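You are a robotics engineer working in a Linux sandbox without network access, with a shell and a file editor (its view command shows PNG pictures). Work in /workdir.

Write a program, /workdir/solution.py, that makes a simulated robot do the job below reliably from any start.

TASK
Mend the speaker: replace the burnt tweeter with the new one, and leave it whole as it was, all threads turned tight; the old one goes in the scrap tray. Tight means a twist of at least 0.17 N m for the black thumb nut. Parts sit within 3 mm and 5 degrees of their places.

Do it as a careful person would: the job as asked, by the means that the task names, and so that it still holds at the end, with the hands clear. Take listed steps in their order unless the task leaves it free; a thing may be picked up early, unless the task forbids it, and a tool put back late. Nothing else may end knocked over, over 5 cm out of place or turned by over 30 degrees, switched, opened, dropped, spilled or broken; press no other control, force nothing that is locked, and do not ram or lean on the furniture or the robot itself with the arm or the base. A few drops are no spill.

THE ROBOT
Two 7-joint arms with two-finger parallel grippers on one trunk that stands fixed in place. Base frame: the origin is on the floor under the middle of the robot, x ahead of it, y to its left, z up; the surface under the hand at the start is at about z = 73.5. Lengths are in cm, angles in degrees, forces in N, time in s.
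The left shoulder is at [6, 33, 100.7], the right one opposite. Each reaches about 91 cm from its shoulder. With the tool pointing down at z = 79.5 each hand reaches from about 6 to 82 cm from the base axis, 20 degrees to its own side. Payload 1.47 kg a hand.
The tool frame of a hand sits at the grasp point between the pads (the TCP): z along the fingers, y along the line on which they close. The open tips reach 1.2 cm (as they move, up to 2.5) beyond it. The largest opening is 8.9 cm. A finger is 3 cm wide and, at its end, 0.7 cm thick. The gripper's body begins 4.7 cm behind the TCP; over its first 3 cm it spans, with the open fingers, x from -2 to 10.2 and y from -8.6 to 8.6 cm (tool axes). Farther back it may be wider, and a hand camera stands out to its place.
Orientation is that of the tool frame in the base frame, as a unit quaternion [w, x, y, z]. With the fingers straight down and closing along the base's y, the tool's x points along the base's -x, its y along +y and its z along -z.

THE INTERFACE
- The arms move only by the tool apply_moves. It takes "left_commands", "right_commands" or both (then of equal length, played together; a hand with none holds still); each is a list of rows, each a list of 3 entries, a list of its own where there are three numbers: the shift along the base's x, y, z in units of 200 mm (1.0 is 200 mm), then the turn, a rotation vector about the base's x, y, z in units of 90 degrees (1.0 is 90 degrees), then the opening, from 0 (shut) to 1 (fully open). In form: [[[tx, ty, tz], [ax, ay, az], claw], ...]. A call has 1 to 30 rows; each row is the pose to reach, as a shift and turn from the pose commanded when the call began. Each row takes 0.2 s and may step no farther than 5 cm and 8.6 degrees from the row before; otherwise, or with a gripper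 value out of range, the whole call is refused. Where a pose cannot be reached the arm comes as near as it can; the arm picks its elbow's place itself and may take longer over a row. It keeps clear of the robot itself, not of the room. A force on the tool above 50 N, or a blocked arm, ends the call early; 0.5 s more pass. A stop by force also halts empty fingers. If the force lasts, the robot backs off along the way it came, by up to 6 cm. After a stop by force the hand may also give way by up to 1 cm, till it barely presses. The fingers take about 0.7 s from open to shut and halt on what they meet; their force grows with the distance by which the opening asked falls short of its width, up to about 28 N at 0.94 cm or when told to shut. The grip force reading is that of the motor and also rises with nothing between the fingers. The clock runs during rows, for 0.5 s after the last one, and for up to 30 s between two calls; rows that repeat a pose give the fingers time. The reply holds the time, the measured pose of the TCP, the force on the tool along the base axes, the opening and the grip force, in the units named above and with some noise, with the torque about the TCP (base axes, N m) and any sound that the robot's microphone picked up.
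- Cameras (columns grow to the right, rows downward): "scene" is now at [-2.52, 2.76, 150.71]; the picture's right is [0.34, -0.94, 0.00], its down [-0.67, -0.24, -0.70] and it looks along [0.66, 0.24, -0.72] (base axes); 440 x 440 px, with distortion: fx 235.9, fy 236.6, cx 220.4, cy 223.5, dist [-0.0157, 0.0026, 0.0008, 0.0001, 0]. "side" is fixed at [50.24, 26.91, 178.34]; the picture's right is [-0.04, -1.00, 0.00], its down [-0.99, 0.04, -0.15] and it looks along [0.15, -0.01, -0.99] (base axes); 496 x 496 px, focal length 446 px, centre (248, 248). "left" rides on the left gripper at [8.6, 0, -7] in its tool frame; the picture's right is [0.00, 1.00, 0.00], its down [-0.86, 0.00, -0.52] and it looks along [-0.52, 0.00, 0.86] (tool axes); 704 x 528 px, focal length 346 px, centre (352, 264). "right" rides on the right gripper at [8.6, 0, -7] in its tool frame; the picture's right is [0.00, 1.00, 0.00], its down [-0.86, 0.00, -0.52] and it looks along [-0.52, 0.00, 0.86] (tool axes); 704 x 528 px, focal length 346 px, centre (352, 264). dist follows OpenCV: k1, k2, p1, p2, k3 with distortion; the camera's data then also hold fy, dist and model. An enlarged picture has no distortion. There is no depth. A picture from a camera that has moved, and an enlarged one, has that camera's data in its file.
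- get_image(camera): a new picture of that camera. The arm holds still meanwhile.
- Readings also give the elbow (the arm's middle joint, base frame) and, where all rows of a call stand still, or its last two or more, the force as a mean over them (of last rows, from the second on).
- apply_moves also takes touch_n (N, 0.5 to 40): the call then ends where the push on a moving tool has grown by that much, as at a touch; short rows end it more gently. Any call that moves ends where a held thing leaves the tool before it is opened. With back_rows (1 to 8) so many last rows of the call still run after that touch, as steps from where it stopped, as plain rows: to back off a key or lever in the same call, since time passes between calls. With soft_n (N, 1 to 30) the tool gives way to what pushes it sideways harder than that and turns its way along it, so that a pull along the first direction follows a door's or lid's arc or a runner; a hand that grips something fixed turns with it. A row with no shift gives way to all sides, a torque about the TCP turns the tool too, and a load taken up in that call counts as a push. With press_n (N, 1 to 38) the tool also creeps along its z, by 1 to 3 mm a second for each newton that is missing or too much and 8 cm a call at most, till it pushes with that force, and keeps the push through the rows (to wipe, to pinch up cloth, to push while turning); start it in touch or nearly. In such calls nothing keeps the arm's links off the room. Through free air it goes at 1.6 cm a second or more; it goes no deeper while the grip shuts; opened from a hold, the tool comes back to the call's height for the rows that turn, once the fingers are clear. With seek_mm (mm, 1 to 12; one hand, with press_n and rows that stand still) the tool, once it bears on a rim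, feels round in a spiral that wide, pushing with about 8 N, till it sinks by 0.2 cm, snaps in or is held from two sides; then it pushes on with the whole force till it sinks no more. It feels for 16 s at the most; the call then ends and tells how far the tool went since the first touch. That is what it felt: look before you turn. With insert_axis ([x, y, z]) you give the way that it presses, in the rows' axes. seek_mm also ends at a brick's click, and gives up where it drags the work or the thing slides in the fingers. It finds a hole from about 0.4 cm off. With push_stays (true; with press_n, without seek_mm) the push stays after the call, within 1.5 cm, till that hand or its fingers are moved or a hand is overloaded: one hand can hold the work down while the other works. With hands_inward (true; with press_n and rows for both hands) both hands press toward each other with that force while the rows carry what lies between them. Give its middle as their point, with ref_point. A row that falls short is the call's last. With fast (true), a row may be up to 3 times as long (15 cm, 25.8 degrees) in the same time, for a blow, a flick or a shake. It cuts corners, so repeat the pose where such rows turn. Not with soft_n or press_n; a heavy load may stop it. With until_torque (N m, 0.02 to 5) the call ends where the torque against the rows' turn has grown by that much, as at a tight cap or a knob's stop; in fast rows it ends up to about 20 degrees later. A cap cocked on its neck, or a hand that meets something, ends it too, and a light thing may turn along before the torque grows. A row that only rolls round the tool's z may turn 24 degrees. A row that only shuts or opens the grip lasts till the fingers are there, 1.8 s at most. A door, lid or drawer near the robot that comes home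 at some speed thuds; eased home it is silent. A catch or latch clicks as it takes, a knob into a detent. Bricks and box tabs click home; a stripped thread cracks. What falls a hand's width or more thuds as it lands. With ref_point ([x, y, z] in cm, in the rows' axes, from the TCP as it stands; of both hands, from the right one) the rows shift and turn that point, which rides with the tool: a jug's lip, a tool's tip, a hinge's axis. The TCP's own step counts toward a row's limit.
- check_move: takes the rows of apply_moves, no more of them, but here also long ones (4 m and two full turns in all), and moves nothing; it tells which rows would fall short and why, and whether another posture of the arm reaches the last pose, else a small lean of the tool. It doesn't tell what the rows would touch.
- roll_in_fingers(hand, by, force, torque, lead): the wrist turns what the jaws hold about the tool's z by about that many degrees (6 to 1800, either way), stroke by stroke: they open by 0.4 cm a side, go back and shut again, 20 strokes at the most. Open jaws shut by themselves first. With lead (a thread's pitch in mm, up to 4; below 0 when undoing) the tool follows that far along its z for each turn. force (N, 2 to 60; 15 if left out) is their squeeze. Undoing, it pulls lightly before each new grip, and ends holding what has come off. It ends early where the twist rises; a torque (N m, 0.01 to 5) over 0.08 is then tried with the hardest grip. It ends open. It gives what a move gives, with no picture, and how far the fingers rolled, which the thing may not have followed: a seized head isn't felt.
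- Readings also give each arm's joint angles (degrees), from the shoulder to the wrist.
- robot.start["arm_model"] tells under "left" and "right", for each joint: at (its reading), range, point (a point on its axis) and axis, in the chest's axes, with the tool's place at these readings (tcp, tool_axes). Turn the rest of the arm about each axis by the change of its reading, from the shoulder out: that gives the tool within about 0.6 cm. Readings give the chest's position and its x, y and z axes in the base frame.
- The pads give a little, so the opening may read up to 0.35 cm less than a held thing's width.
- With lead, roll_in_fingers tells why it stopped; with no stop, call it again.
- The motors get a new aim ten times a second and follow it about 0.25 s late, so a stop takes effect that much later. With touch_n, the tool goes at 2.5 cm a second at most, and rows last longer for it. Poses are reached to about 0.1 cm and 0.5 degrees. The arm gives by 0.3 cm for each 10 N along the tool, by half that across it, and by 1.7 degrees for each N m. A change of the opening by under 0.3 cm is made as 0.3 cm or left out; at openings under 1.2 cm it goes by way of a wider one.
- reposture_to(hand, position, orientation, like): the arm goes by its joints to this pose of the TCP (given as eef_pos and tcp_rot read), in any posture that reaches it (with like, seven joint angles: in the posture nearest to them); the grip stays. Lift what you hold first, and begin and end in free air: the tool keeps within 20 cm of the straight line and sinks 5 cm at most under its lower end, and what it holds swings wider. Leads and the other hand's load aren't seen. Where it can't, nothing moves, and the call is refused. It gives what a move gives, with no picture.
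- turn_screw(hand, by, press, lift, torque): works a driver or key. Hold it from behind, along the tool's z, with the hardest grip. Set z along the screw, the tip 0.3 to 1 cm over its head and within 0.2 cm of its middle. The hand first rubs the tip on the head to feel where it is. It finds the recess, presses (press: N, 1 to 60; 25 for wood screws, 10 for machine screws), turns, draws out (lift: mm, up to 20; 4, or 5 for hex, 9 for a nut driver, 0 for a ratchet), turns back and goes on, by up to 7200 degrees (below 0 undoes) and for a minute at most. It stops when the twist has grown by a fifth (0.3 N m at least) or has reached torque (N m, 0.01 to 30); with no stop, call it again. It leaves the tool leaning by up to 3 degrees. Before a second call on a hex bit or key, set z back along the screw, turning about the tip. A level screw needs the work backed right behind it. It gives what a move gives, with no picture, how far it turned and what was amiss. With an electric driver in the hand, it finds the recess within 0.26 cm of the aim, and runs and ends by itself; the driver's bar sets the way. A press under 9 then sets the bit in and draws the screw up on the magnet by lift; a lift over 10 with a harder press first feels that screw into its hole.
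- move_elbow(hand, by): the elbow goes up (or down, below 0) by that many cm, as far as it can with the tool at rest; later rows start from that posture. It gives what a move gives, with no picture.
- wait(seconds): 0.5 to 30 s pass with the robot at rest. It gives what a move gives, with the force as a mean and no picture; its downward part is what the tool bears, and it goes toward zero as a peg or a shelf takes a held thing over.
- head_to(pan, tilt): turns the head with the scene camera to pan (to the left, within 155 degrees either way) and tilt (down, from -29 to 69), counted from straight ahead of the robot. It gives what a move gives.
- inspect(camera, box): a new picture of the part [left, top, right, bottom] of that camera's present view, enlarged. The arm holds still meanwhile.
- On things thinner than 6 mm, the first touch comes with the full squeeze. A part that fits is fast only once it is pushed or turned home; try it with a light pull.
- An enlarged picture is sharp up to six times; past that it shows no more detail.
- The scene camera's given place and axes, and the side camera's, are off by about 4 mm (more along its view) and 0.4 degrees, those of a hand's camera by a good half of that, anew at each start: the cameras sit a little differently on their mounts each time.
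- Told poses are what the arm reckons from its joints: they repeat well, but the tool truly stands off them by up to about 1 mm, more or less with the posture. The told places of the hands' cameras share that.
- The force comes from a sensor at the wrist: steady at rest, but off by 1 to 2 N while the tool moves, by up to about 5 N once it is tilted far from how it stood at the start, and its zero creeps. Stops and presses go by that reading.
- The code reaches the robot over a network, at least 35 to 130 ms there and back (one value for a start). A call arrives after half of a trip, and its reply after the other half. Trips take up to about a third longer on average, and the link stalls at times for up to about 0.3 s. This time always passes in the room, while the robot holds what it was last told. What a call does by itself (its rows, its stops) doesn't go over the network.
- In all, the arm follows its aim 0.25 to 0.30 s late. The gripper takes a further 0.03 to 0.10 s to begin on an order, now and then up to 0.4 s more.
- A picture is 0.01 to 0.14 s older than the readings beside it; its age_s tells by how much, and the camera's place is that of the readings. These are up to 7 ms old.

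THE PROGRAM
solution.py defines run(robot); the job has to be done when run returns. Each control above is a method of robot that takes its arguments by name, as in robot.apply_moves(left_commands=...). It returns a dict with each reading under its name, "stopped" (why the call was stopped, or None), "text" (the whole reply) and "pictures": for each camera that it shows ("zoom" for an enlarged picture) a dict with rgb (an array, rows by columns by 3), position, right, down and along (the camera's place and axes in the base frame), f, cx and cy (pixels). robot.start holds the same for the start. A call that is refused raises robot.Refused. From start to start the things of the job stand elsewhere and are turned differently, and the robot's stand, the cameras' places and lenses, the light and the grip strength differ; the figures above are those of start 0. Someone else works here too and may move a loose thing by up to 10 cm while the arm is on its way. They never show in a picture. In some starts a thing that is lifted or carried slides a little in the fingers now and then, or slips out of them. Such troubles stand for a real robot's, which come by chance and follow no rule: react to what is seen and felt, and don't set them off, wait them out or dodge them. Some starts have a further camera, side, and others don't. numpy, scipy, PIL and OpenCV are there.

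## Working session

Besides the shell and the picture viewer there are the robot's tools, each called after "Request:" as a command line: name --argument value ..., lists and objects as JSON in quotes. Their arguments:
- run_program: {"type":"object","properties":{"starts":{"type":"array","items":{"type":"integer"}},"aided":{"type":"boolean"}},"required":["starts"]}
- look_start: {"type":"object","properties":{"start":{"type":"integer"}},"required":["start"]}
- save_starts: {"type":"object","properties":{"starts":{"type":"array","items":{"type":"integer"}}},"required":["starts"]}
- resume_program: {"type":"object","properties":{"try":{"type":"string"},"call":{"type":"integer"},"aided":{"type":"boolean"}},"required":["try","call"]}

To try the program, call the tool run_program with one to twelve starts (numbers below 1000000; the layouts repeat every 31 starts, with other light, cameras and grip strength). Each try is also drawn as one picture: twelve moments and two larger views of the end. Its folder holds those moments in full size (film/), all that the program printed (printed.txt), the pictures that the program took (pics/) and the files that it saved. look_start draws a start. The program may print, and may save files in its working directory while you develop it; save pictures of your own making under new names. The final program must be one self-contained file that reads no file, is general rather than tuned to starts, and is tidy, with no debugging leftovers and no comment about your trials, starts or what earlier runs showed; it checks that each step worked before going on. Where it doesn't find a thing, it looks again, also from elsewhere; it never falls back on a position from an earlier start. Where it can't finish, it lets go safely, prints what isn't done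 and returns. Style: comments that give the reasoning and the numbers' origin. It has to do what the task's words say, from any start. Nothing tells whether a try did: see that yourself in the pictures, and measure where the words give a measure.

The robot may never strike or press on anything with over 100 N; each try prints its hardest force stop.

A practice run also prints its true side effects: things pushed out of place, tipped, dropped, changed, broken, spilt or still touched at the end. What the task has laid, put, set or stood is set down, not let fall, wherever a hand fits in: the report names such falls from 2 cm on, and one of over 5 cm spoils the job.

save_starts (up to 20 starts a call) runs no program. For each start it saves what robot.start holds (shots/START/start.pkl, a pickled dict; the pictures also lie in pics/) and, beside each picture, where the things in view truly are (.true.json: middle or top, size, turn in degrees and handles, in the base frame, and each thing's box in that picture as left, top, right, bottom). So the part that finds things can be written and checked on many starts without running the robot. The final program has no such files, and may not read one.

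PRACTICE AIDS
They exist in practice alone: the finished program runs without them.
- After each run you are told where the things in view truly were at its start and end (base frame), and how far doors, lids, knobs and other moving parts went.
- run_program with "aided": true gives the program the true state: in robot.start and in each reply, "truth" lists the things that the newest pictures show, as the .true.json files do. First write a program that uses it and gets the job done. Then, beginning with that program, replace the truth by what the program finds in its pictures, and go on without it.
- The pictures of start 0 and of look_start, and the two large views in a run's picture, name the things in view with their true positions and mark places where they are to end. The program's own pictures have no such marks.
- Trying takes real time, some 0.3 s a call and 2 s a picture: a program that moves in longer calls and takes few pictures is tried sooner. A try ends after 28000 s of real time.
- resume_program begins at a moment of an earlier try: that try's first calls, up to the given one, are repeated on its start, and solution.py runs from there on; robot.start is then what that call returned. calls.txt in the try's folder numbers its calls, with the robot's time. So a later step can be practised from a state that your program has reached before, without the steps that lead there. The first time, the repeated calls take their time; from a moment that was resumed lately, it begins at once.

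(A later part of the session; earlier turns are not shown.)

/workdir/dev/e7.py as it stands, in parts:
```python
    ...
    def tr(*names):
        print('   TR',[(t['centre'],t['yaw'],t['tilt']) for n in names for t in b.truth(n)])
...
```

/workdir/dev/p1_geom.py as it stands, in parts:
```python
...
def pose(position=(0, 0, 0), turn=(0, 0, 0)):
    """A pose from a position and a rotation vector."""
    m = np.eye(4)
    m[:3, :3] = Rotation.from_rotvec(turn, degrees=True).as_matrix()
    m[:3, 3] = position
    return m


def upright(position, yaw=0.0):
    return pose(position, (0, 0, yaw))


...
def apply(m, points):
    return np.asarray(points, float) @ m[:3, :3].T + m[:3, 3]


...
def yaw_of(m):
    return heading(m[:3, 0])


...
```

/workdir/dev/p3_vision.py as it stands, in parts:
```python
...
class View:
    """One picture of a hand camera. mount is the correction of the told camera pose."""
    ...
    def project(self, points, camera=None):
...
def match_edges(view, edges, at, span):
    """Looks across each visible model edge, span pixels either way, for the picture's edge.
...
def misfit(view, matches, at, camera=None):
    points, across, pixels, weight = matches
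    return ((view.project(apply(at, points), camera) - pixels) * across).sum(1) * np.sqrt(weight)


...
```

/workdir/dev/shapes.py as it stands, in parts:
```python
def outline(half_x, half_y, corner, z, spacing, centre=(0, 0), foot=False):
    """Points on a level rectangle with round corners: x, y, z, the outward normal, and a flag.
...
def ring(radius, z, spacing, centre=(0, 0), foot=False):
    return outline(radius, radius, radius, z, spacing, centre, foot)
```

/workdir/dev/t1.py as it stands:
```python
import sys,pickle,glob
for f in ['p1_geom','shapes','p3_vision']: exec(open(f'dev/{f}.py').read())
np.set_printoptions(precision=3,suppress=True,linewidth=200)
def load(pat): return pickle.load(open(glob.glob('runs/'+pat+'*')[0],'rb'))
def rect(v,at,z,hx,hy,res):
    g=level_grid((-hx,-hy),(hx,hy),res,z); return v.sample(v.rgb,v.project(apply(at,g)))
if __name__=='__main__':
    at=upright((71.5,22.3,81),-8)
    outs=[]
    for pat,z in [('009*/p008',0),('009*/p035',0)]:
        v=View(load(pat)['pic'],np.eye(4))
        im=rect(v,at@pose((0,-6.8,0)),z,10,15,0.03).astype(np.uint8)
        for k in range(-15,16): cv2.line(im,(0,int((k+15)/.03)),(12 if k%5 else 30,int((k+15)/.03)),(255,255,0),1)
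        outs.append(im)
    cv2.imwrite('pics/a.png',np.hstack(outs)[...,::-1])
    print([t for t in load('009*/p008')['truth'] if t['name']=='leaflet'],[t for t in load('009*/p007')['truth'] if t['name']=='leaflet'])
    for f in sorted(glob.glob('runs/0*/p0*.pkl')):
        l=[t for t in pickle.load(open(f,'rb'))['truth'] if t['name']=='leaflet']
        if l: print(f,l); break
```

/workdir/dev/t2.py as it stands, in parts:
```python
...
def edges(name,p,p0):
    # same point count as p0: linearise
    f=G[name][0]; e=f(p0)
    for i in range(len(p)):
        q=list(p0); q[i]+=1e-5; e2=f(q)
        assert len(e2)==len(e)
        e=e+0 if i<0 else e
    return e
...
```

View /workdir/pics/a.png

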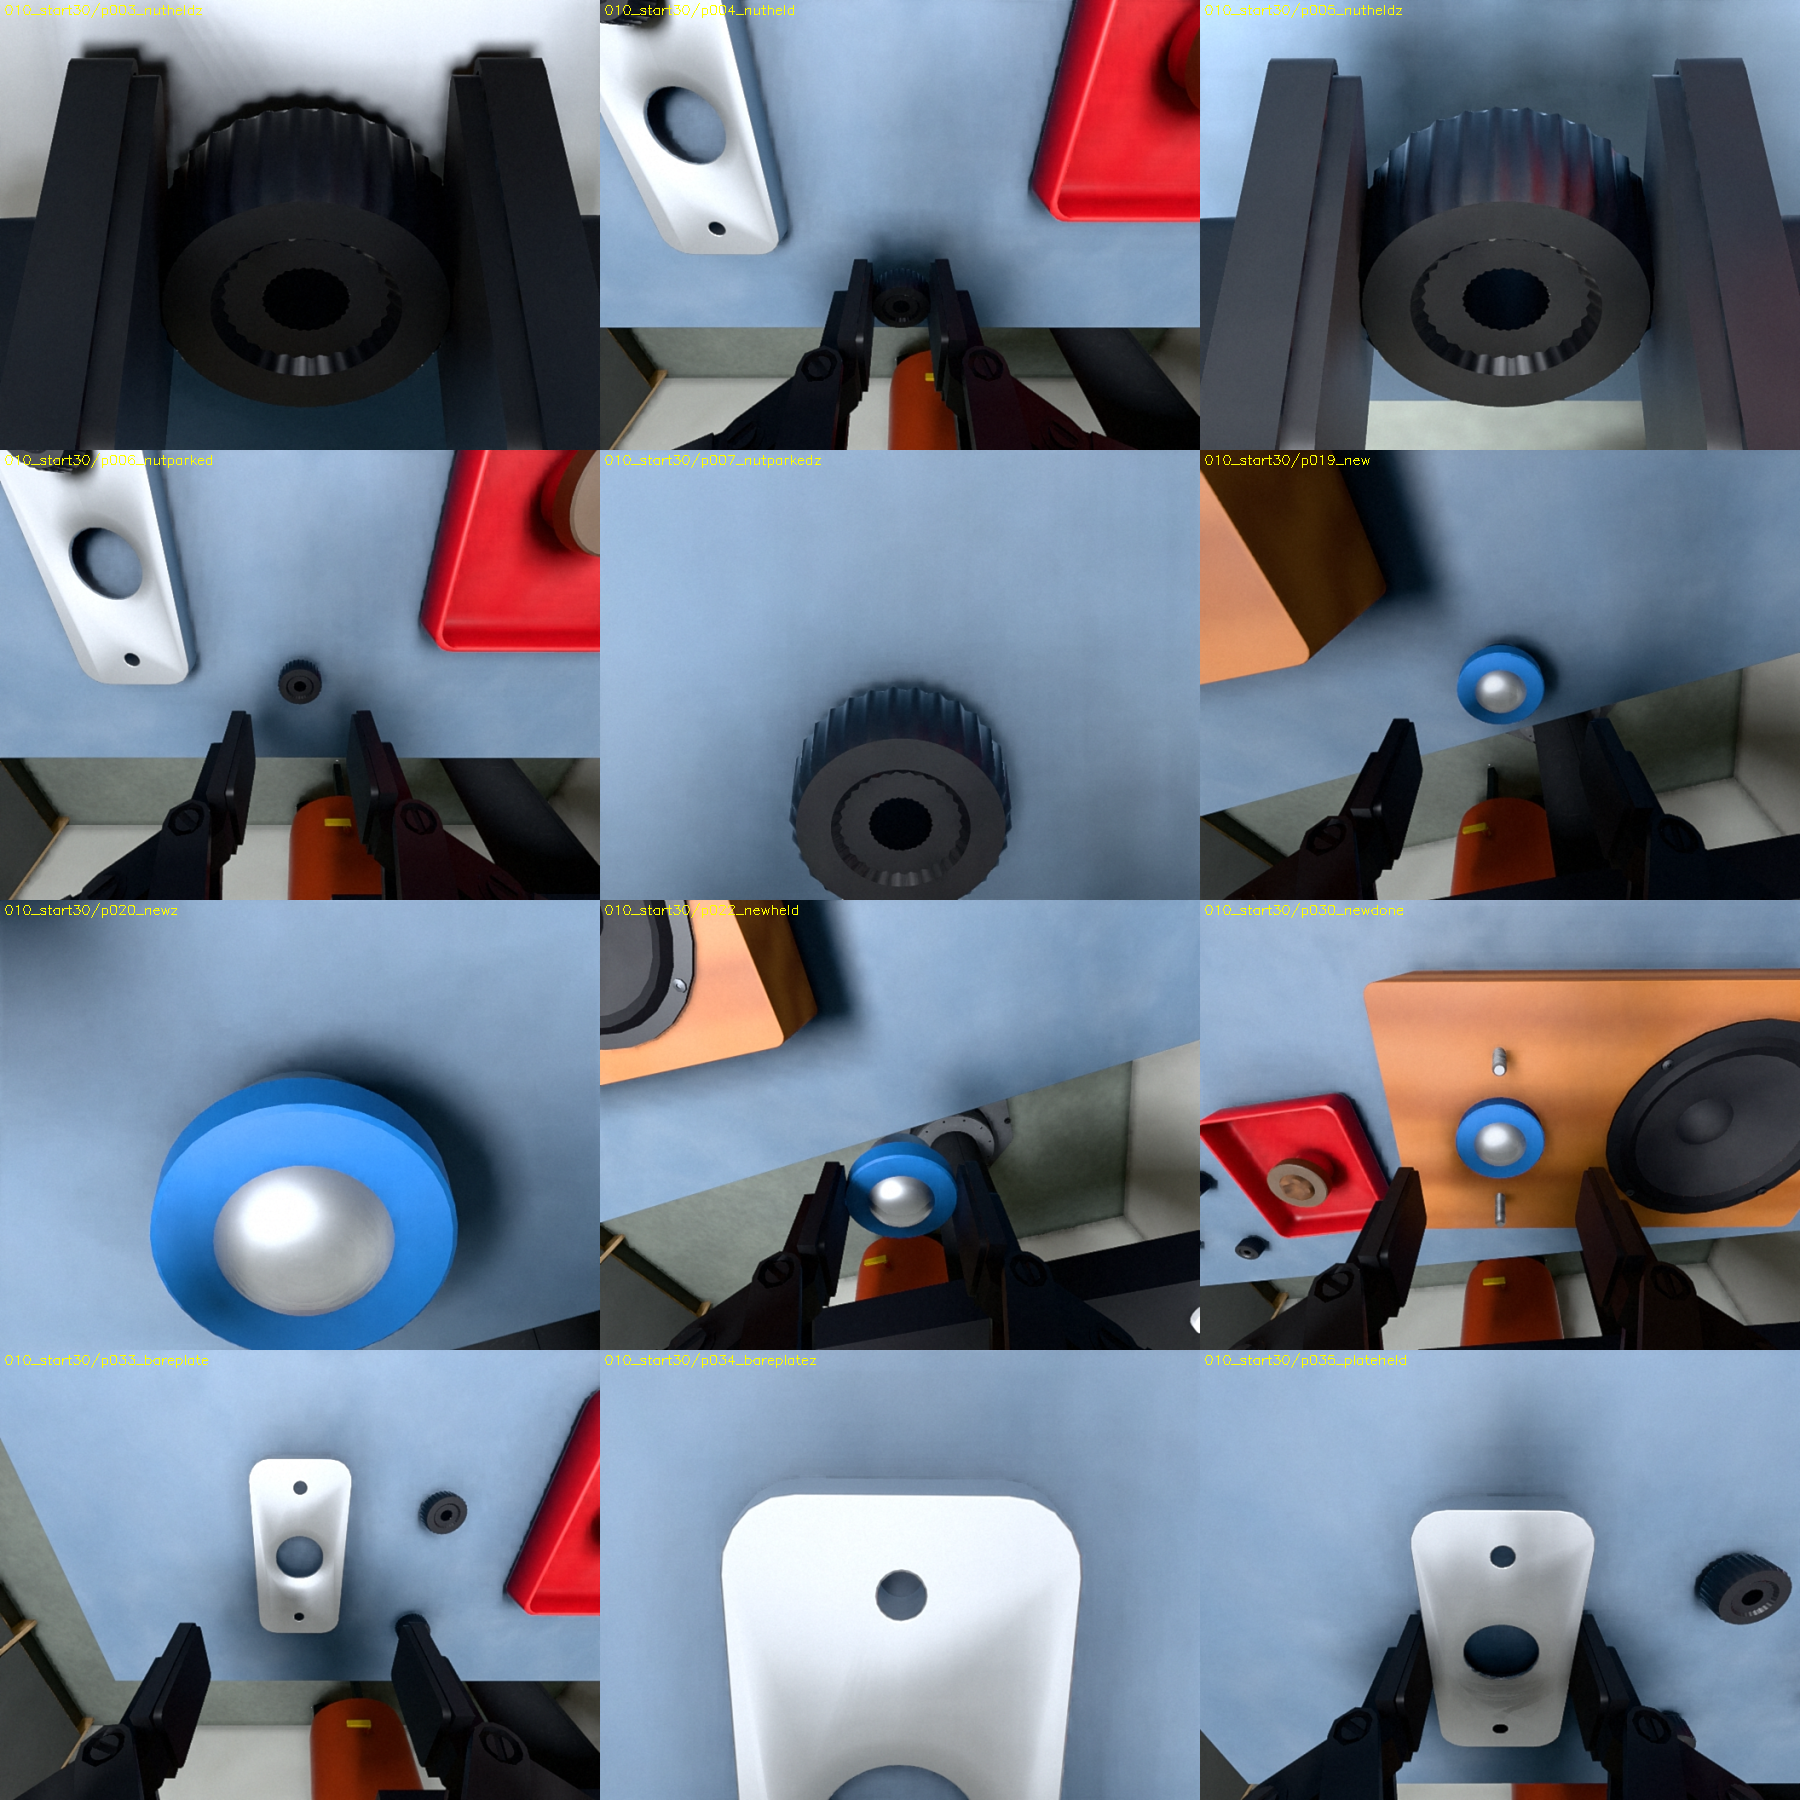

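```bash
cd /workdir; ls shots/0 shots/0/pics; python - <<'E'
import json,glob
s=set()
for f in glob.glob('shots/*/*/*.true.json')+glob.glob('shots/*/*.true.json'):
    d=json.load(open(f))
    d=d if isinstance(d,list) else [x for v in d.values() if isinstance(v,list) for x in v]
    for t in d:
        if isinstance(t,dict) and 'foot_top_z' in t: s.add((t['name'],tuple(t['foot_top_z']),tuple(t['size'])))
for x in sorted(s): print(x)
E
cat > dev/t3.py <<'E'
__name__='x'; exec(open('dev/t1.py').read())
mount,spk=pickle.load(open('dev/cal30.pkl','rb'))
def dims(pats,at0,G,free=(0,1),fixed=()):
    views=[View(load(p)['pic'],mount) for p in pats]
    names=list(G); L={}
    for n in names:
        f,p0=G[n]; e=f(p0); J=[]
        for i in range(len(p0)):
            q=list(p0); q[i]+=1e-7; J.append((f(q)-e)/1e-7)
        L[n]=(e,np.array(J))
    offs=np.r_[0,np.cumsum([len(G[n][1]) for n in names])]+6
    x=np.zeros(offs[-1])
    def unpack(x): return at0@pose(x[:3],x[3:6]*10),{n:L[n][0]+np.tensordot(x[offs[i]:offs[i+1]],L[n][1],1) for i,n in enumerate(names)}
    for span in (8,5,3,2,2):
        at,E=unpack(x); M=[]
        for v in views:
            sp=span*(3 if v.focal[0]>600 else 1)
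            for n in names:
                e=E[n].copy(); m=match_edges(v,e,at,sp)
                keep=np.array([np.argmin(np.abs(e[:,:3]-p).sum(1)) for p in m[0]],int)
                M.append((v,n,keep,m))
        def res(x,split=False):
            at,E=unpack(x); r=[misfit(v,(E[n][keep,:3],)+m[1:],at)/(3 if v.focal[0]>600 else 1) for v,n,keep,m in M]
            if split: return r
            w=np.ones(len(x))*3; w[:6]=300; w[list(free)]=0.1
            if span>5: w[6:]=300
            return np.r_[np.concatenate(r),w*x]
        x=least_squares(res,x,loss='cauchy',f_scale=span/5).x
    at,E=unpack(x); print('at',at[:3,3],yaw_of(at))
    r=res(x,True)
    for i,n in enumerate(names): print('  ',n,np.array(G[n][1])+x[offs[i]:offs[i+1]],[(round(float(np.median(np.abs(rr))),2),round(float(m[3].mean()),2)) for (vv,nn,_,m),rr in zip(M,r) if nn==n and len(rr)])
    return views,at,np.vstack(list(E.values()))
def draw(v,edges,at,size=300):
    p=v.project(apply(at,edges[:,:3])); lo=p.min(0)-10; hi=p.max(0)+10; s=size/(hi-lo).max()
    im=cv2.warpAffine(v.rgb,np.array([[s,0,-lo[0]*s],[0,s,-lo[1]*s]]),(size,size),flags=cv2.INTER_CUBIC)
    im=np.clip((np.clip(im,0,255)/255)**0.7*255,0,255).astype(np.uint8)
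    for q in (p-lo)*s: cv2.circle(im,(int(round(q[0])),int(round(q[1]))),0,(0,255,0),-1)
    return im
if __name__=='x' and 'NOMAIN' not in globals():
  ims=[]
  R_=lambda r,z,sp=.12,foot=False:(lambda p:ring(p[0],p[1],sp,foot=foot),[r,z])
  print('nut'); G={'o':R_(1.15,1.4),'m':R_(.75,1.4),'i':R_(.33,1.25,.06),'f':R_(1.2,.05,foot=True)}
  v,at,e=dims(['010*/p006','010*/p007','010*/p008','010*/p017'],upright((56.95,51.05,73.5)),G); ims+=[draw(w,e,at) for w in v]
  print('nut on plate'); G={'o':R_(1.15,1.4),'m':R_(.75,1.4),'f':R_(1.2,.05,foot=True)}
  v,at,e=dims(['009*/p007','009*/p008','009*/p009','009*/p010','009*/p011'],spk@pose((4.5,0,1.4)),G); ims+=[draw(w,e,at) for w in v]
  print((inverse(spk)@at)[:3,3])
  print('new'); G={'o':R_(2.25,2.8),'m':R_(1.35,2.8),'f':R_(2.3,1.8,foot=True)}
  v,at,e=dims(['010*/p018','010*/p019','010*/p020'],upright((55.35,0.45,73.5)),G); ims+=[draw(w,e,at) for w in v]
  print('new in'); G={'o':R_(2.25,1.0),'m':R_(1.35,1.0),'f':R_(2.3,0,foot=True)}
  v,at,e=dims(['010*/p030','010*/p031'],spk,G); ims+=[draw(w,e,at) for w in v]
  print((inverse(spk)@at)[:3,3])
  print('burnt in')
  v,at,e=dims(['009*/p029','009*/p030'],spk,G); ims+=[draw(w,e,at) for w in v]
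  print((inverse(spk)@at)[:3,3])
  print('hole'); G={'o':R_(1.68,0),'t':(lambda p:np.vstack([ring(p[0],p[1],0.06,(s*4.5,0)) for s in (-1,1)]),[0.21,2.25])}
  v,at,e=dims(['009*/p035','009*/p036'],spk,G,free=(0,1,5)); ims+=[draw(w,e,at) for w in v]
  print((inverse(spk)@at)[:3,3])
  print('plate'); G={'o':(lambda p:outline(p[0],p[1],p[3],p[2],0.25),[6.001,2.801,1.4,1.2]),'c':R_(1.5,1.4),'h':(lambda p:np.vstack([ring(p[0],p[1],0.08,(s*4.5,0)) for s in (-1,1)]),[0.38,1.4]),'f':(lambda p:outline(p[0],p[1],1.2,p[2],0.25,foot=True),[6.001,2.801,0])}
  v,at,e=dims(['010*/p032','010*/p033','010*/p034','010*/p017'],upright((63.15,59.55,73.5)),G,free=(0,1,5)); ims+=[draw(w,e,at) for w in v]
  print('tray'); G={'o':(lambda p:outline(p[0],p[1],p[3],p[2],0.3),[6.501,5.501,2.5,1.2]),'i':(lambda p:outline(p[0],p[1],p[3],p[2],0.3),[6.201,5.201,2.5,.9])}
  v,at,e=dims(['009*/p004','009*/p007','009*/p008','009*/p010','009*/p034'],upright((66.05,39.55,73.5)),G,free=(0,1,5)); ims+=[draw(w,e,at) for w in v]
  while len(ims)%6: ims.append(ims[0]*0)
  cv2.imwrite('pics/a.png',np.vstack([np.hstack(ims[i:i+6]) for i in range(0,len(ims),6)])[...,::-1])
E
python dev/t3.py
```

```text
shots/0:
pics
start.pkl

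shots/0/pics:
000_left.json
000_left.png
000_left.true.json
000_right.json
000_right.png
000_right.true.json
000_scene.json
000_scene.png
000_scene.true.json
000_side.json
000_side.png
000_side.true.json
('aluminium face plate', (81.0, 82.4), (5.6, 12.0, 1.4))
('black thumb nut', (82.4, 83.8), (2.4, 2.4, 1.4))
('burnt tweeter', (79.2, 82.4), (4.6, 4.6, 3.2))
('cherry wall speaker', (73.5, 83.2), (25.0, 15.0, 9.7))
('new tweeter', (73.5, 76.7), (4.6, 4.6, 3.2))
('scrap tray', (73.5, 76.0), (11.0, 13.0, 2.5))
nut
at [56.924 51.125 73.5  ] -1.1364114977100923e-08
   o [1.131 1.316] [(0.17, 0.98), (0.09, 0.98), (0.24, 0.99), (0.31, 0.99)]
   m [0.759 1.31 ] [(0.13, 0.9), (0.2, 0.95), (0.21, 0.93), (0.33, 0.96)]
   i [0.329 1.22 ] [(0.08, 0.99), (0.29, 1.0), (0.25, 1.0), (0.42, 0.99)]
   f [1.135 0.233] [(0.07, 0.99), (0.38, 0.94), (0.26, 1.0), (0.11, 1.0)]
nut on plate
at [76.025 21.735 82.355] -8.280213396615512
   o [1.128 1.412] [(0.25, 0.99), (0.4, 0.99), (0.24, 0.99), (0.18, 0.99), (1.18, 0.99)]
   m [0.748 1.389] [(0.29, 0.99), (0.22, 0.99), (0.26, 0.89), (0.05, 1.0), (0.21, 1.0)]
   f [1.163 0.499] [(0.36, 0.79), (0.07, 1.0), (0.18, 1.0)]
[ 4.493 -0.002  1.4  ]
new
at [55.411  0.502 73.5  ] 2.3561846369794537e-08
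   o [2.277 2.712] [(0.27, 0.99), (0.17, 0.99), (0.08, 0.99)]
   m [1.34  2.816] [(0.11, 0.89), (0.23, 0.99), (0.18, 0.99)]
   f [2.276 1.903] [(0.19, 0.85), (0.17, 0.99), (0.17, 0.99)]
new in
at [71.599 22.375 80.955] -8.28021336631593
   o [2.288 1.001] [(0.19, 1.0), (0.19, 1.0)]
   m [1.344 1.116] [(0.17, 0.99), (0.15, 0.98)]
   f [2.26  0.182] [(0.09, 1.0), (0.15, 1.0)]
[ 0.021 -0.006  0.   ]
burnt in
at [71.515 22.42  80.955] -8.28021333422564
   o [2.309 0.795] [(0.17, 0.98), (0.15, 0.98)]
   m [1.353 0.895] [(0.08, 0.98), (0.14, 0.94)]
   f [ 2.3   -0.009] [(0.07, 1.0), (0.07, 1.0)]
[-0.069  0.027 -0.   ]
hole
at [71.602 22.402 80.955] -8.146947495613297
   o [1.681 0.069] [(0.31, 1.0), (0.13, 0.99)]
   t [0.195 2.321] [(0.27, 0.98), (0.49, 0.97)]
[0.02  0.021 0.   ]
plate
at [63.163 59.61  73.5  ] -0.5064853277253647
   o [5.99  2.77  1.396 1.217] [(0.18, 0.99), (0.11, 1.0), (0.22, 1.0), (0.28, 0.99)]
   c [1.506 1.024] [(0.18, 0.99), (0.11, 1.0), (0.04, 0.99), (0.24, 0.99)]
   h [0.363 1.382] [(0.33, 1.0), (0.34, 1.0), (0.78, 1.0), (0.35, 1.0)]
   f [5.753 2.882 0.019] [(0.14, 1.0), (0.1, 1.0)]
tray
at [66.17  39.617 73.5  ] -0.35285985048935115
   o [6.246 5.283 2.352 0.872] [(0.31, 0.92), (0.35, 0.92), (0.24, 1.0), (0.22, 0.92), (0.14, 0.96)]
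   i [6.247 5.284 2.351 0.864] [(0.31, 0.93), (0.31, 0.93), (0.22, 1.0), (0.2, 0.94), (0.13, 0.96)]
```

View /workdir/pics/a.png

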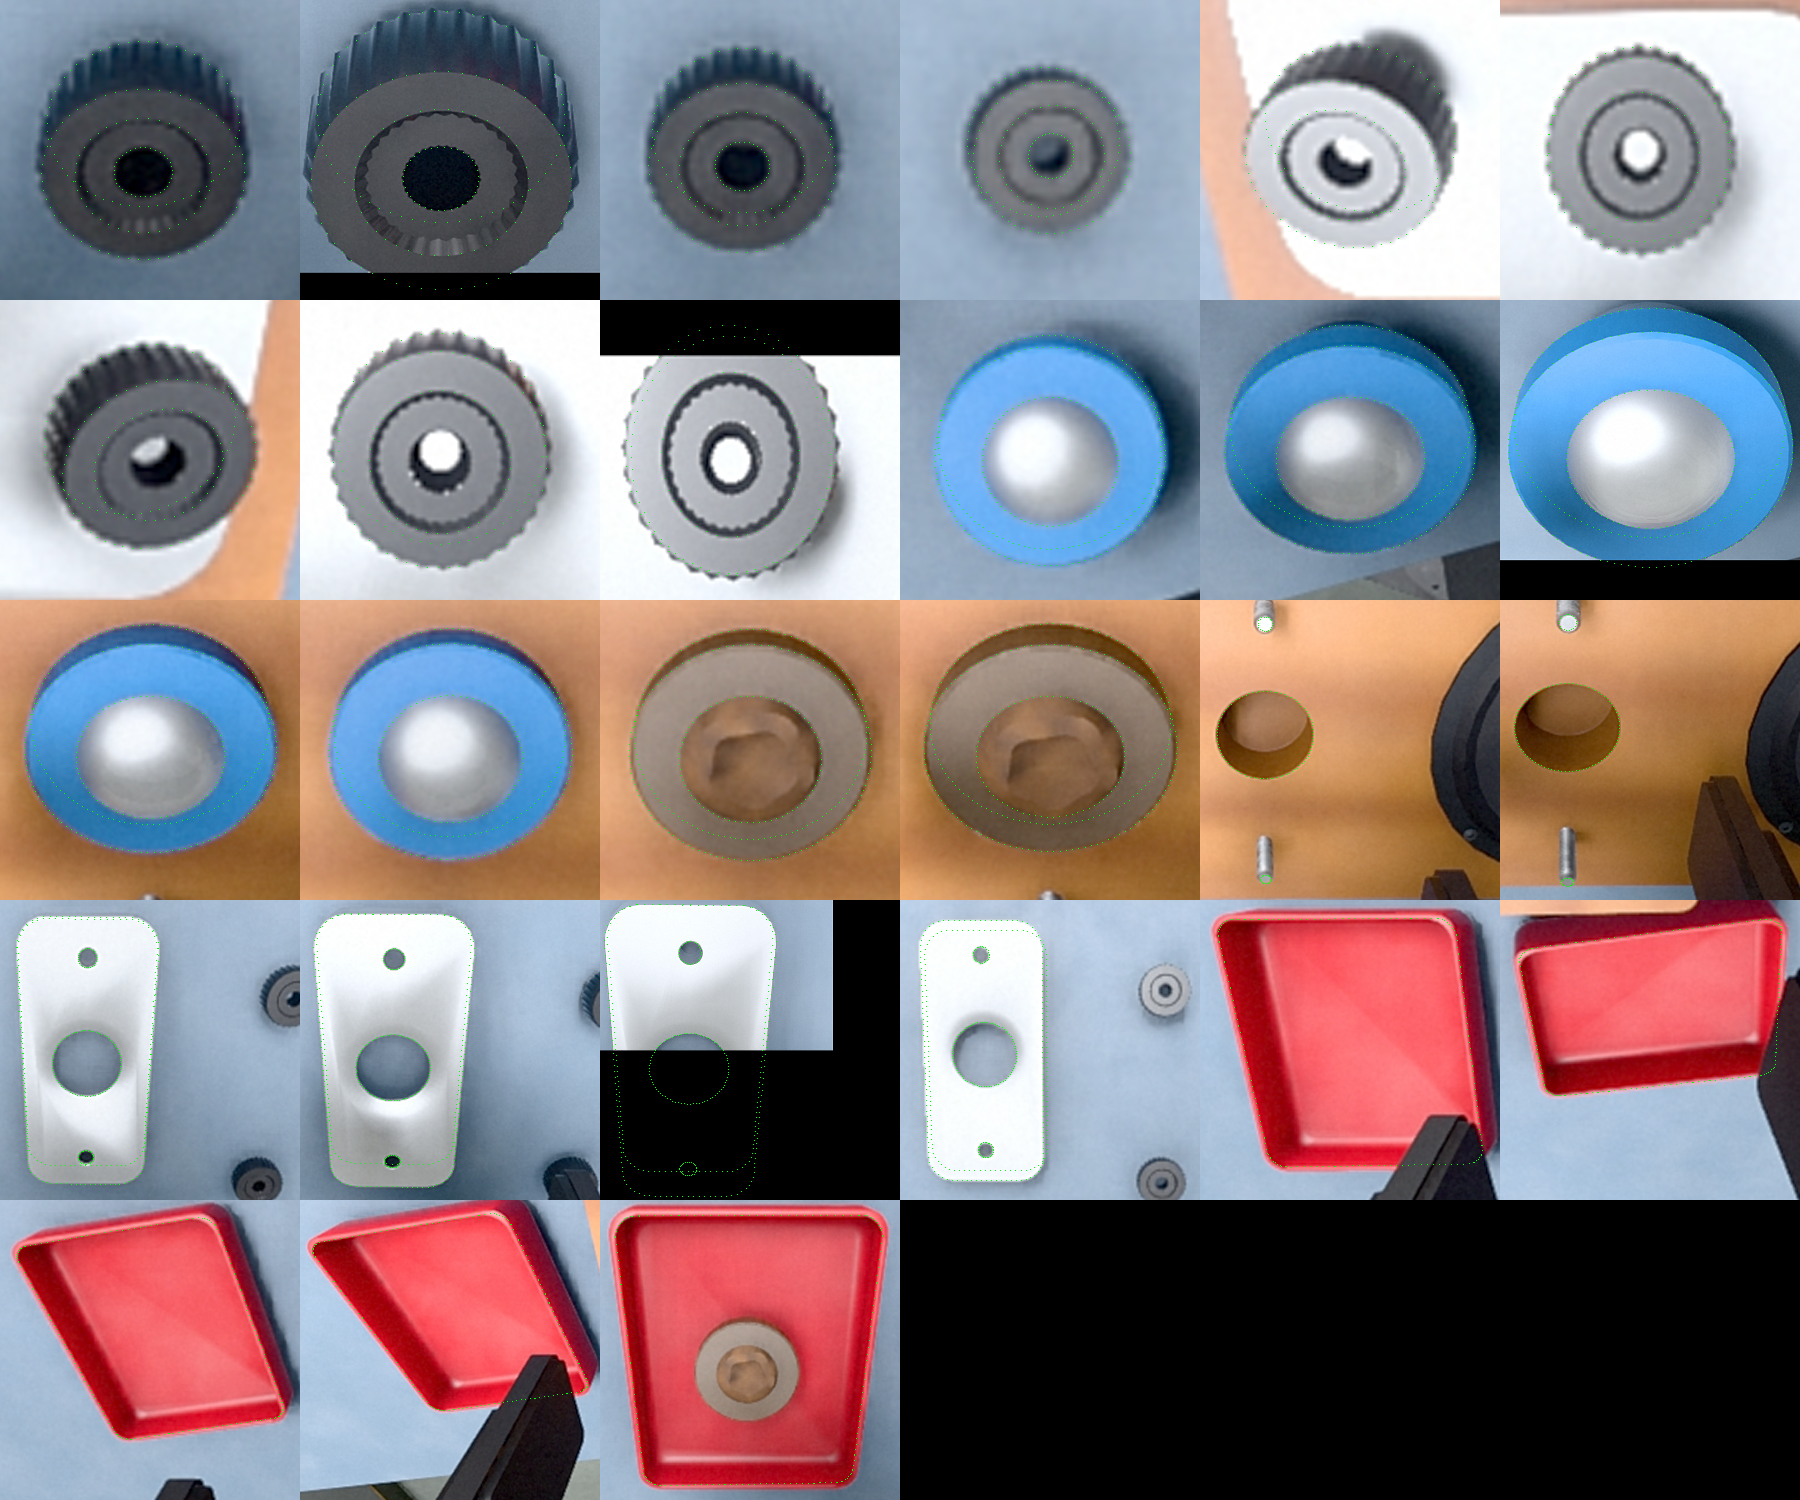

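```bash
cd /workdir; grep -v '^MV' runs/011_start30/printed.txt | cut -c1-230 | tail -75; python - <<'E'
import json,glob,numpy as np,pickle
for s in range(31):
    T={}
    for f in glob.glob(f'shots/{s}/pics/*.true.json'):
        d=json.load(open(f)); d=d if isinstance(d,list) else [x for v in d.values() if isinstance(v,list) for x in v]
        for t in d:
            if isinstance(t,dict) and 'centre' in t: T[(t['name'],tuple(t['centre']))]=t
    g=lambda n:[t for (k,_),t in T.items() if k==n]
    L=lambda c:np.hypot(c[0]-6,c[1]-33); Rr=lambda c:np.hypot(c[0]-6,c[1]+33)
    sp=g('cherry wall speaker')[0]; nw=g('new tweeter'); tr=g('scrap tray')[0]
    print(s,sp['centre'][:2],sp['yaw'],'nutD',[round(L(t['centre']),1) for t in g('black thumb nut')],'new',[(t['centre'][:2],round(L(t['centre'])),round(Rr(t['centre']))) for t in nw],'tray',tr['centre'][:2],tr['yaw'])
st=pickle.load(open('shots/0/start.pkl','rb')); print(st['arm_model']['left']['range'])
E
```

```text
go r0.9 t418.1 p[56.98 51.   76.26] yaw179.9 z[ 0. -0. -1.] F[0.4, 0.0, 0.2] T[0.02, 0.05, 0.01] w3.96 g0.0 st=None
grip0.00 r0.7 t419.1 p[56.93 50.98 76.24] yaw179.9 z[-0. -0. -1.] F[0.2, 0.1, -0.1] T[0.01, 0.03, 0.0] w2.4 g27.9 st=None
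pic 1 nutheld r1.0
go r1.4 t420.6 p[56.96 50.95 87.29] yaw179.9 z[ 0. -0. -1.] F[0.0, 0.0, 0.0] T[0.01, 0.0, 0.0] w2.4 g27.6 st=None
go r2.0 t422.9 p[66.92 22.93 87.45] yaw171.1 z[ 0. -0. -1.] F[-0.3, 0.1, -0.3] T[-0.03, -0.03, 0.01] w2.4 g28.0 st=None
pic 2 nutheld r1.3
pic 3 nutheldz r0.9
roll r2.3 t425.0 p[67.02 22.96 87.46] yaw-69.5 z[-0. -0. -1.] F[0.3, 0.2, -0.5] T[-0.01, 0.06, 0.0] w2.4 g28.1 st=None
go r1.0 t425.8 p[67.   22.94 86.39] yaw-69.4 z[ 0. -0. -1.] F[0.1, -0.1, -0.1] T[0.02, 0.02, 0.01] w2.4 g27.9 st=None
touch r2.0 t427.8 p[67.02 22.94 85.73] yaw-69.1 z[-0.  0. -1.] F[-0.7, 0.8, -0.3] T[0.02, 0.05, 0.01] w2.4 g27.9 st=stopped in row 7 (left hand): the force on the tool changed 
pic 4 nuton r1.0
   TR [([67.0, 22.9, 83.7], -95.0, 0), ([66.0, 51.0, 74.2], 150.0, 0)]
in r5.6 t431.3 p[67.03 22.95 85.65] yaw50.6 z[ 0.  0. -1.] F[-0.1, 0.8, 2.6] T[0.04, 0.03, 0.01] w2.4 g28.1 st=None
pic 5 nuton r1.0
   TR [([67.0, 22.9, 83.6], 25.0, 0), ([66.0, 51.0, 74.2], 150.0, 0)]
roll r2.2 t434.4 p[67.03 22.9  85.7 ] yaw-68.9 z[ 0.    0.01 -1.  ] F[0.0, 0.2, 0.1] T[-0.01, -0.01, 0.0] w3.69 g0.2 st=None
in r4.9 t437.7 p[67.06 22.99 85.63] yaw50.7 z[ 0.  0. -1.] F[-0.9, 2.9, 0.3] T[0.01, 0.03, 0.01] w2.4 g27.5 st=None
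pic 6 nuton r0.9
   TR [([67.0, 22.9, 83.6], 145.0, 0), ([66.0, 51.0, 74.2], 150.0, 0)]
roll r2.1 t440.9 p[67.02 22.9  85.58] yaw-68.8 z[-0.    0.01 -1.  ] F[-0.5, -0.1, -0.2] T[0.01, -0.06, 0.0] w3.69 g0.0 st=None
in r6.4 t445.1 p[67.05 22.98 85.56] yaw50.8 z[-0.  0. -1.] F[-1.2, 2.8, -0.1] T[0.03, -0.03, 0.01] w2.4 g27.9 st=None
pic 7 nuton r0.8
   TR [([67.0, 22.9, 83.5], -95.0, 0), ([66.0, 51.0, 74.2], 150.0, 0)]
roll r1.9 t448.3 p[66.98 22.86 85.53] yaw-69.0 z[-0.    0.01 -1.  ] F[0.0, 0.1, -0.3] T[0.0, 0.0, 0.0] w3.69 g0.1 st=None
in r5.2 t451.7 p[67.05 22.98 85.5 ] yaw50.9 z[ 0.  0. -1.] F[-0.8, 2.7, 0.0] T[0.05, -0.03, 0.02] w2.4 g28.0 st=None
pic 8 nuton r0.9
   TR [([67.0, 22.9, 83.4], 26.0, 0), ([66.0, 51.0, 74.2], 150.0, 0)]
roll r1.7 t454.9 p[67.05 22.88 85.43] yaw-68.9 z[-0.  0. -1.] F[-0.1, 0.3, -0.2] T[-0.04, -0.01, 0.0] w3.69 g0.0 st=None
in r5.2 t458.5 p[67.05 22.98 85.4 ] yaw50.8 z[-0.  0. -1.] F[-0.3, 2.6, -0.1] T[0.14, 0.04, -0.02] w2.4 g28.0 st=None
pic 9 nuton r0.9
   TR [([67.0, 22.9, 83.4], 146.0, 0), ([66.0, 51.0, 74.2], 150.0, 0)]
roll r2.8 t461.8 p[67.05 22.91 85.35] yaw-69.1 z[-0.  0. -1.] F[0.3, 0.0, 0.0] T[0.02, 0.04, 0.01] w3.69 g0.1 st=None
in r6.5 t465.6 p[67.07 22.98 85.32] yaw50.7 z[-0.  0. -1.] F[-1.0, 2.5, 0.0] T[0.06, -0.09, 0.01] w2.4 g27.9 st=None
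pic 10 nuton r0.9
   TR [([67.0, 22.9, 83.3], -94.0, 0), ([66.0, 51.0, 74.2], 150.0, 0)]
roll r2.4 t468.8 p[67.05 22.86 85.39] yaw-68.8 z[ 0.  0. -1.] F[-0.4, 0.2, 0.1] T[-0.01, -0.05, 0.0] w3.69 g0.1 st=None
in r7.5 t472.4 p[67.06 23.   85.25] yaw50.6 z[ 0.  0. -1.] F[1.9, 2.4, 0.0] T[0.1, 0.08, 0.02] w2.4 g28.2 st=None
pic 11 nuton r0.8
   TR [([67.0, 22.9, 83.2], 25.0, 0), ([66.0, 51.0, 74.2], 150.0, 0)]
roll r2.6 t476.0 p[67.03 22.87 85.21] yaw-69.0 z[-0.    0.01 -1.  ] F[0.2, 0.0, 0.1] T[0.01, 0.03, 0.01] w3.69 g0.1 st=None
in r5.3 t479.2 p[67.07 23.02 85.22] yaw50.8 z[ 0.  0. -1.] F[2.2, 2.0, -0.2] T[0.06, 0.06, 0.0] w2.4 g28.3 st=None
pic 12 nuton r0.8
   TR [([67.0, 22.9, 83.2], 146.0, 0), ([66.0, 51.0, 74.2], 150.0, 0)]
roll r2.1 t482.3 p[67.02 22.96 85.18] yaw-68.8 z[-0. -0. -1.] F[0.1, 0.3, 0.0] T[-0.03, 0.01, -0.01] w3.69 g0.1 st=None
in r6.1 t485.8 p[67.02 22.97 85.07] yaw50.6 z[-0.  0. -1.] F[-1.6, 2.8, 0.1] T[-0.01, -0.15, 0.03] w2.4 g28.0 st=None
pic 13 nuton r0.8
   TR [([67.0, 22.9, 83.1], -94.0, 0), ([66.0, 51.0, 74.2], 150.0, 0)]
roll r2.2 t488.9 p[67.06 22.92 85.15] yaw-68.9 z[-0.  0. -1.] F[-0.2, 0.4, 0.0] T[-0.05, -0.03, 0.01] w3.69 g0.0 st=None
in r1.8 t490.3 p[67.04 22.88 85.12] yaw-81.5 z[-0.  0. -1.] F[0.0, -0.3, -0.1] T[0.01, 0.03, -0.01] w2.31 g28.5 st=stopped in row 3 (left hand): the torque grew by the amount 
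pic 14 nuton r0.9
   TR [([67.0, 22.9, 83.1], -96.0, 0), ([66.0, 51.0, 74.2], 150.0, 0)]
grip0.42 r1.1 t491.4 p[67.04 22.88 85.12] yaw-81.5 z[-0.  0. -1.] F[0.0, -0.3, -0.2] T[0.05, 0.01, 0.0] w3.75 g0.0 st=None
go r1.4 t494.0 p[67.03 22.93 85.15] yaw-149.3 z[ 0.  0. -1.] F[0.1, -0.2, -0.4] T[0.04, 0.01, 0.0] w3.75 g0.0 st=None
grip0.00 r1.4 t495.0 p[66.98 22.93 85.14] yaw-149.4 z[ 0.  0. -1.] F[-0.9, -0.3, 0.4] T[0.05, 0.01, 0.01] w2.37 g28.0 st=None
tight r1.9 t496.1 p[66.97 22.94 85.14] yaw-159.1 z[ 0. -0. -1.] F[-1.0, 0.3, 0.8] T[0.01, 0.0, 0.17] w2.37 g28.1 st=None
tight r1.4 t497.2 p[67.   22.95 85.14] yaw-169.1 z[ 0.  0. -1.] F[-1.1, -0.3, 0.1] T[-0.03, 0.03, 0.21] w2.4 g28.1 st=None
tight r1.2 t498.2 p[67.02 22.95 85.14] yaw-179.0 z[ 0.  0. -1.] F[-0.5, -0.2, -0.1] T[0.09, -0.03, 0.14] w2.4 g28.2 st=None
tight r1.5 t499.2 p[67.03 22.95 85.14] yaw171.1 z[ 0. -0. -1.] F[0.2, -0.3, 0.0] T[-0.01, 0.0, 0.1] w2.31 g27.8 st=None
tight r1.8 t500.4 p[67.03 22.92 85.14] yaw161.1 z[ 0. -0. -1.] F[0.3, -0.9, 0.1] T[0.04, 0.04, 0.3] w2.37 g28.0 st=None
tight r1.7 t501.4 p[67.03 22.92 85.14] yaw150.9 z[ 0.01 -0.   -1.  ] F[-0.4, -0.5, 0.2] T[-0.02, -0.04, 0.23] w2.4 g27.7 st=None
pic 15 nuton r1.1
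   TR [([67.0, 22.9, 83.1], -124.0, 0), ([66.0, 51.0, 74.2], 150.0, 0)]
grip0.42 r1.1 t502.7 p[67.03 22.92 85.14] yaw150.8 z[ 0. -0. -1.] F[0.0, -0.2, 0.0] T[0.04, 0.0, 0.01] w3.69 g0.0 st=None
go r1.5 t504.9 p[67.05 22.97 85.15] yaw-149.4 z[ 0. -0. -1.] F[0.1, 0.1, -0.3] T[-0.01, 0.01, 0.01] w3.69 g0.0 st=None
grip0.00 r1.0 t505.9 p[67.01 22.95 85.17] yaw-149.5 z[ 0. -0. -1.] F[-0.1, 0.1, -0.2] T[0.1, 0.08, -0.07] w2.4 g27.9 st=None
tight r1.4 t507.0 p[67.   22.94 85.17] yaw-159.4 z[ 0. -0. -1.] F[-0.1, 0.2, 0.1] T[-0.01, 0.0, 0.15] w2.4 g27.6 st=None
tight r1.7 t508.0 p[67.   22.93 85.17] yaw-169.2 z[ 0.  0. -1.] F[0.1, 0.0, 0.2] T[-0.01, 0.05, 0.18] w2.31 g27.6 st=None
tight r1.6 t509.0 p[67.01 22.93 85.17] yaw-179.0 z[ 0.  0. -1.] F[0.0, 0.0, 0.1] T[-0.02, 0.01, 0.29] w2.4 g28.0 st=None
tight r1.2 t510.1 p[67.01 22.93 85.17] yaw170.9 z[ 0. -0. -1.] F[-0.3, 0.1, -0.1] T[0.1, -0.05, 0.08] w2.4 g28.2 st=None
tight r1.7 t511.1 p[67.02 22.93 85.17] yaw160.9 z[ 0.  0. -1.] F[0.0, -0.3, 0.1] T[0.01, -0.01, 0.19] w2.31 g27.2 st=None
tight r1.3 t512.1 p[67.02 22.93 85.17] yaw150.9 z[-0.  0. -1.] F[0.3, -0.7, 0.2] T[-0.02, 0.02, 0.21] w2.4 g28.6 st=None
pic 16 nuton r0.9
   TR [([67.0, 22.9, 83.1], -125.0, 0), ([66.0, 51.0, 74.2], 150.0, 0)]
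grip0.42 r1.0 t513.2 p[67.01 22.94 85.17] yaw150.5 z[-0. -0. -1.] F[-0.1, -0.2, 0.1] T[0.03, -0.02, 0.0] w3.69 g0.0 st=None
go r0.9 t514.9 p[67.   22.95 89.05] yaw150.5 z[-0. -0. -1.] F[-0.1, -0.1, 0.2] T[0.02, -0.01, 0.0] w3.69 g0.0 st=None
0 [67.3, 26.4] -111.0 nutD [np.float64(59.5), np.float64(67.9)] new [([66.0, 2.5], 67, 70)] tray [66.0, 49.5] -90.0
1 [67.3, 21.6] -40.0 nutD [np.float64(54.2), np.float64(59.1)] new [([57.4, 1.5], 60, 62)] tray [66.0, 44.5] -90.0
2 [72.6, 22.5] -62.0 nutD [np.float64(59.9), np.float64(67.5)] new [([68.9, 0.4], 71, 71)] tray [71.0, 44.5] -90.0
3 [69.0, 7.8] -74.0 nutD [np.float64(60.1), np.float64(67.7)] new [([53.5, -1.3], 59, 57)] tray [66.0, 39.5] -90.0
4 [65.8, 16.5] -64.0 nutD [np.float64(54.2), np.float64(61.5)] new [([67.8, -4.2], 72, 68)] tray [66.0, 39.5] -90.0Traceback (most recent call last):
  File "<stdin>", line 10, in <module>
IndexError: list index out of range
```

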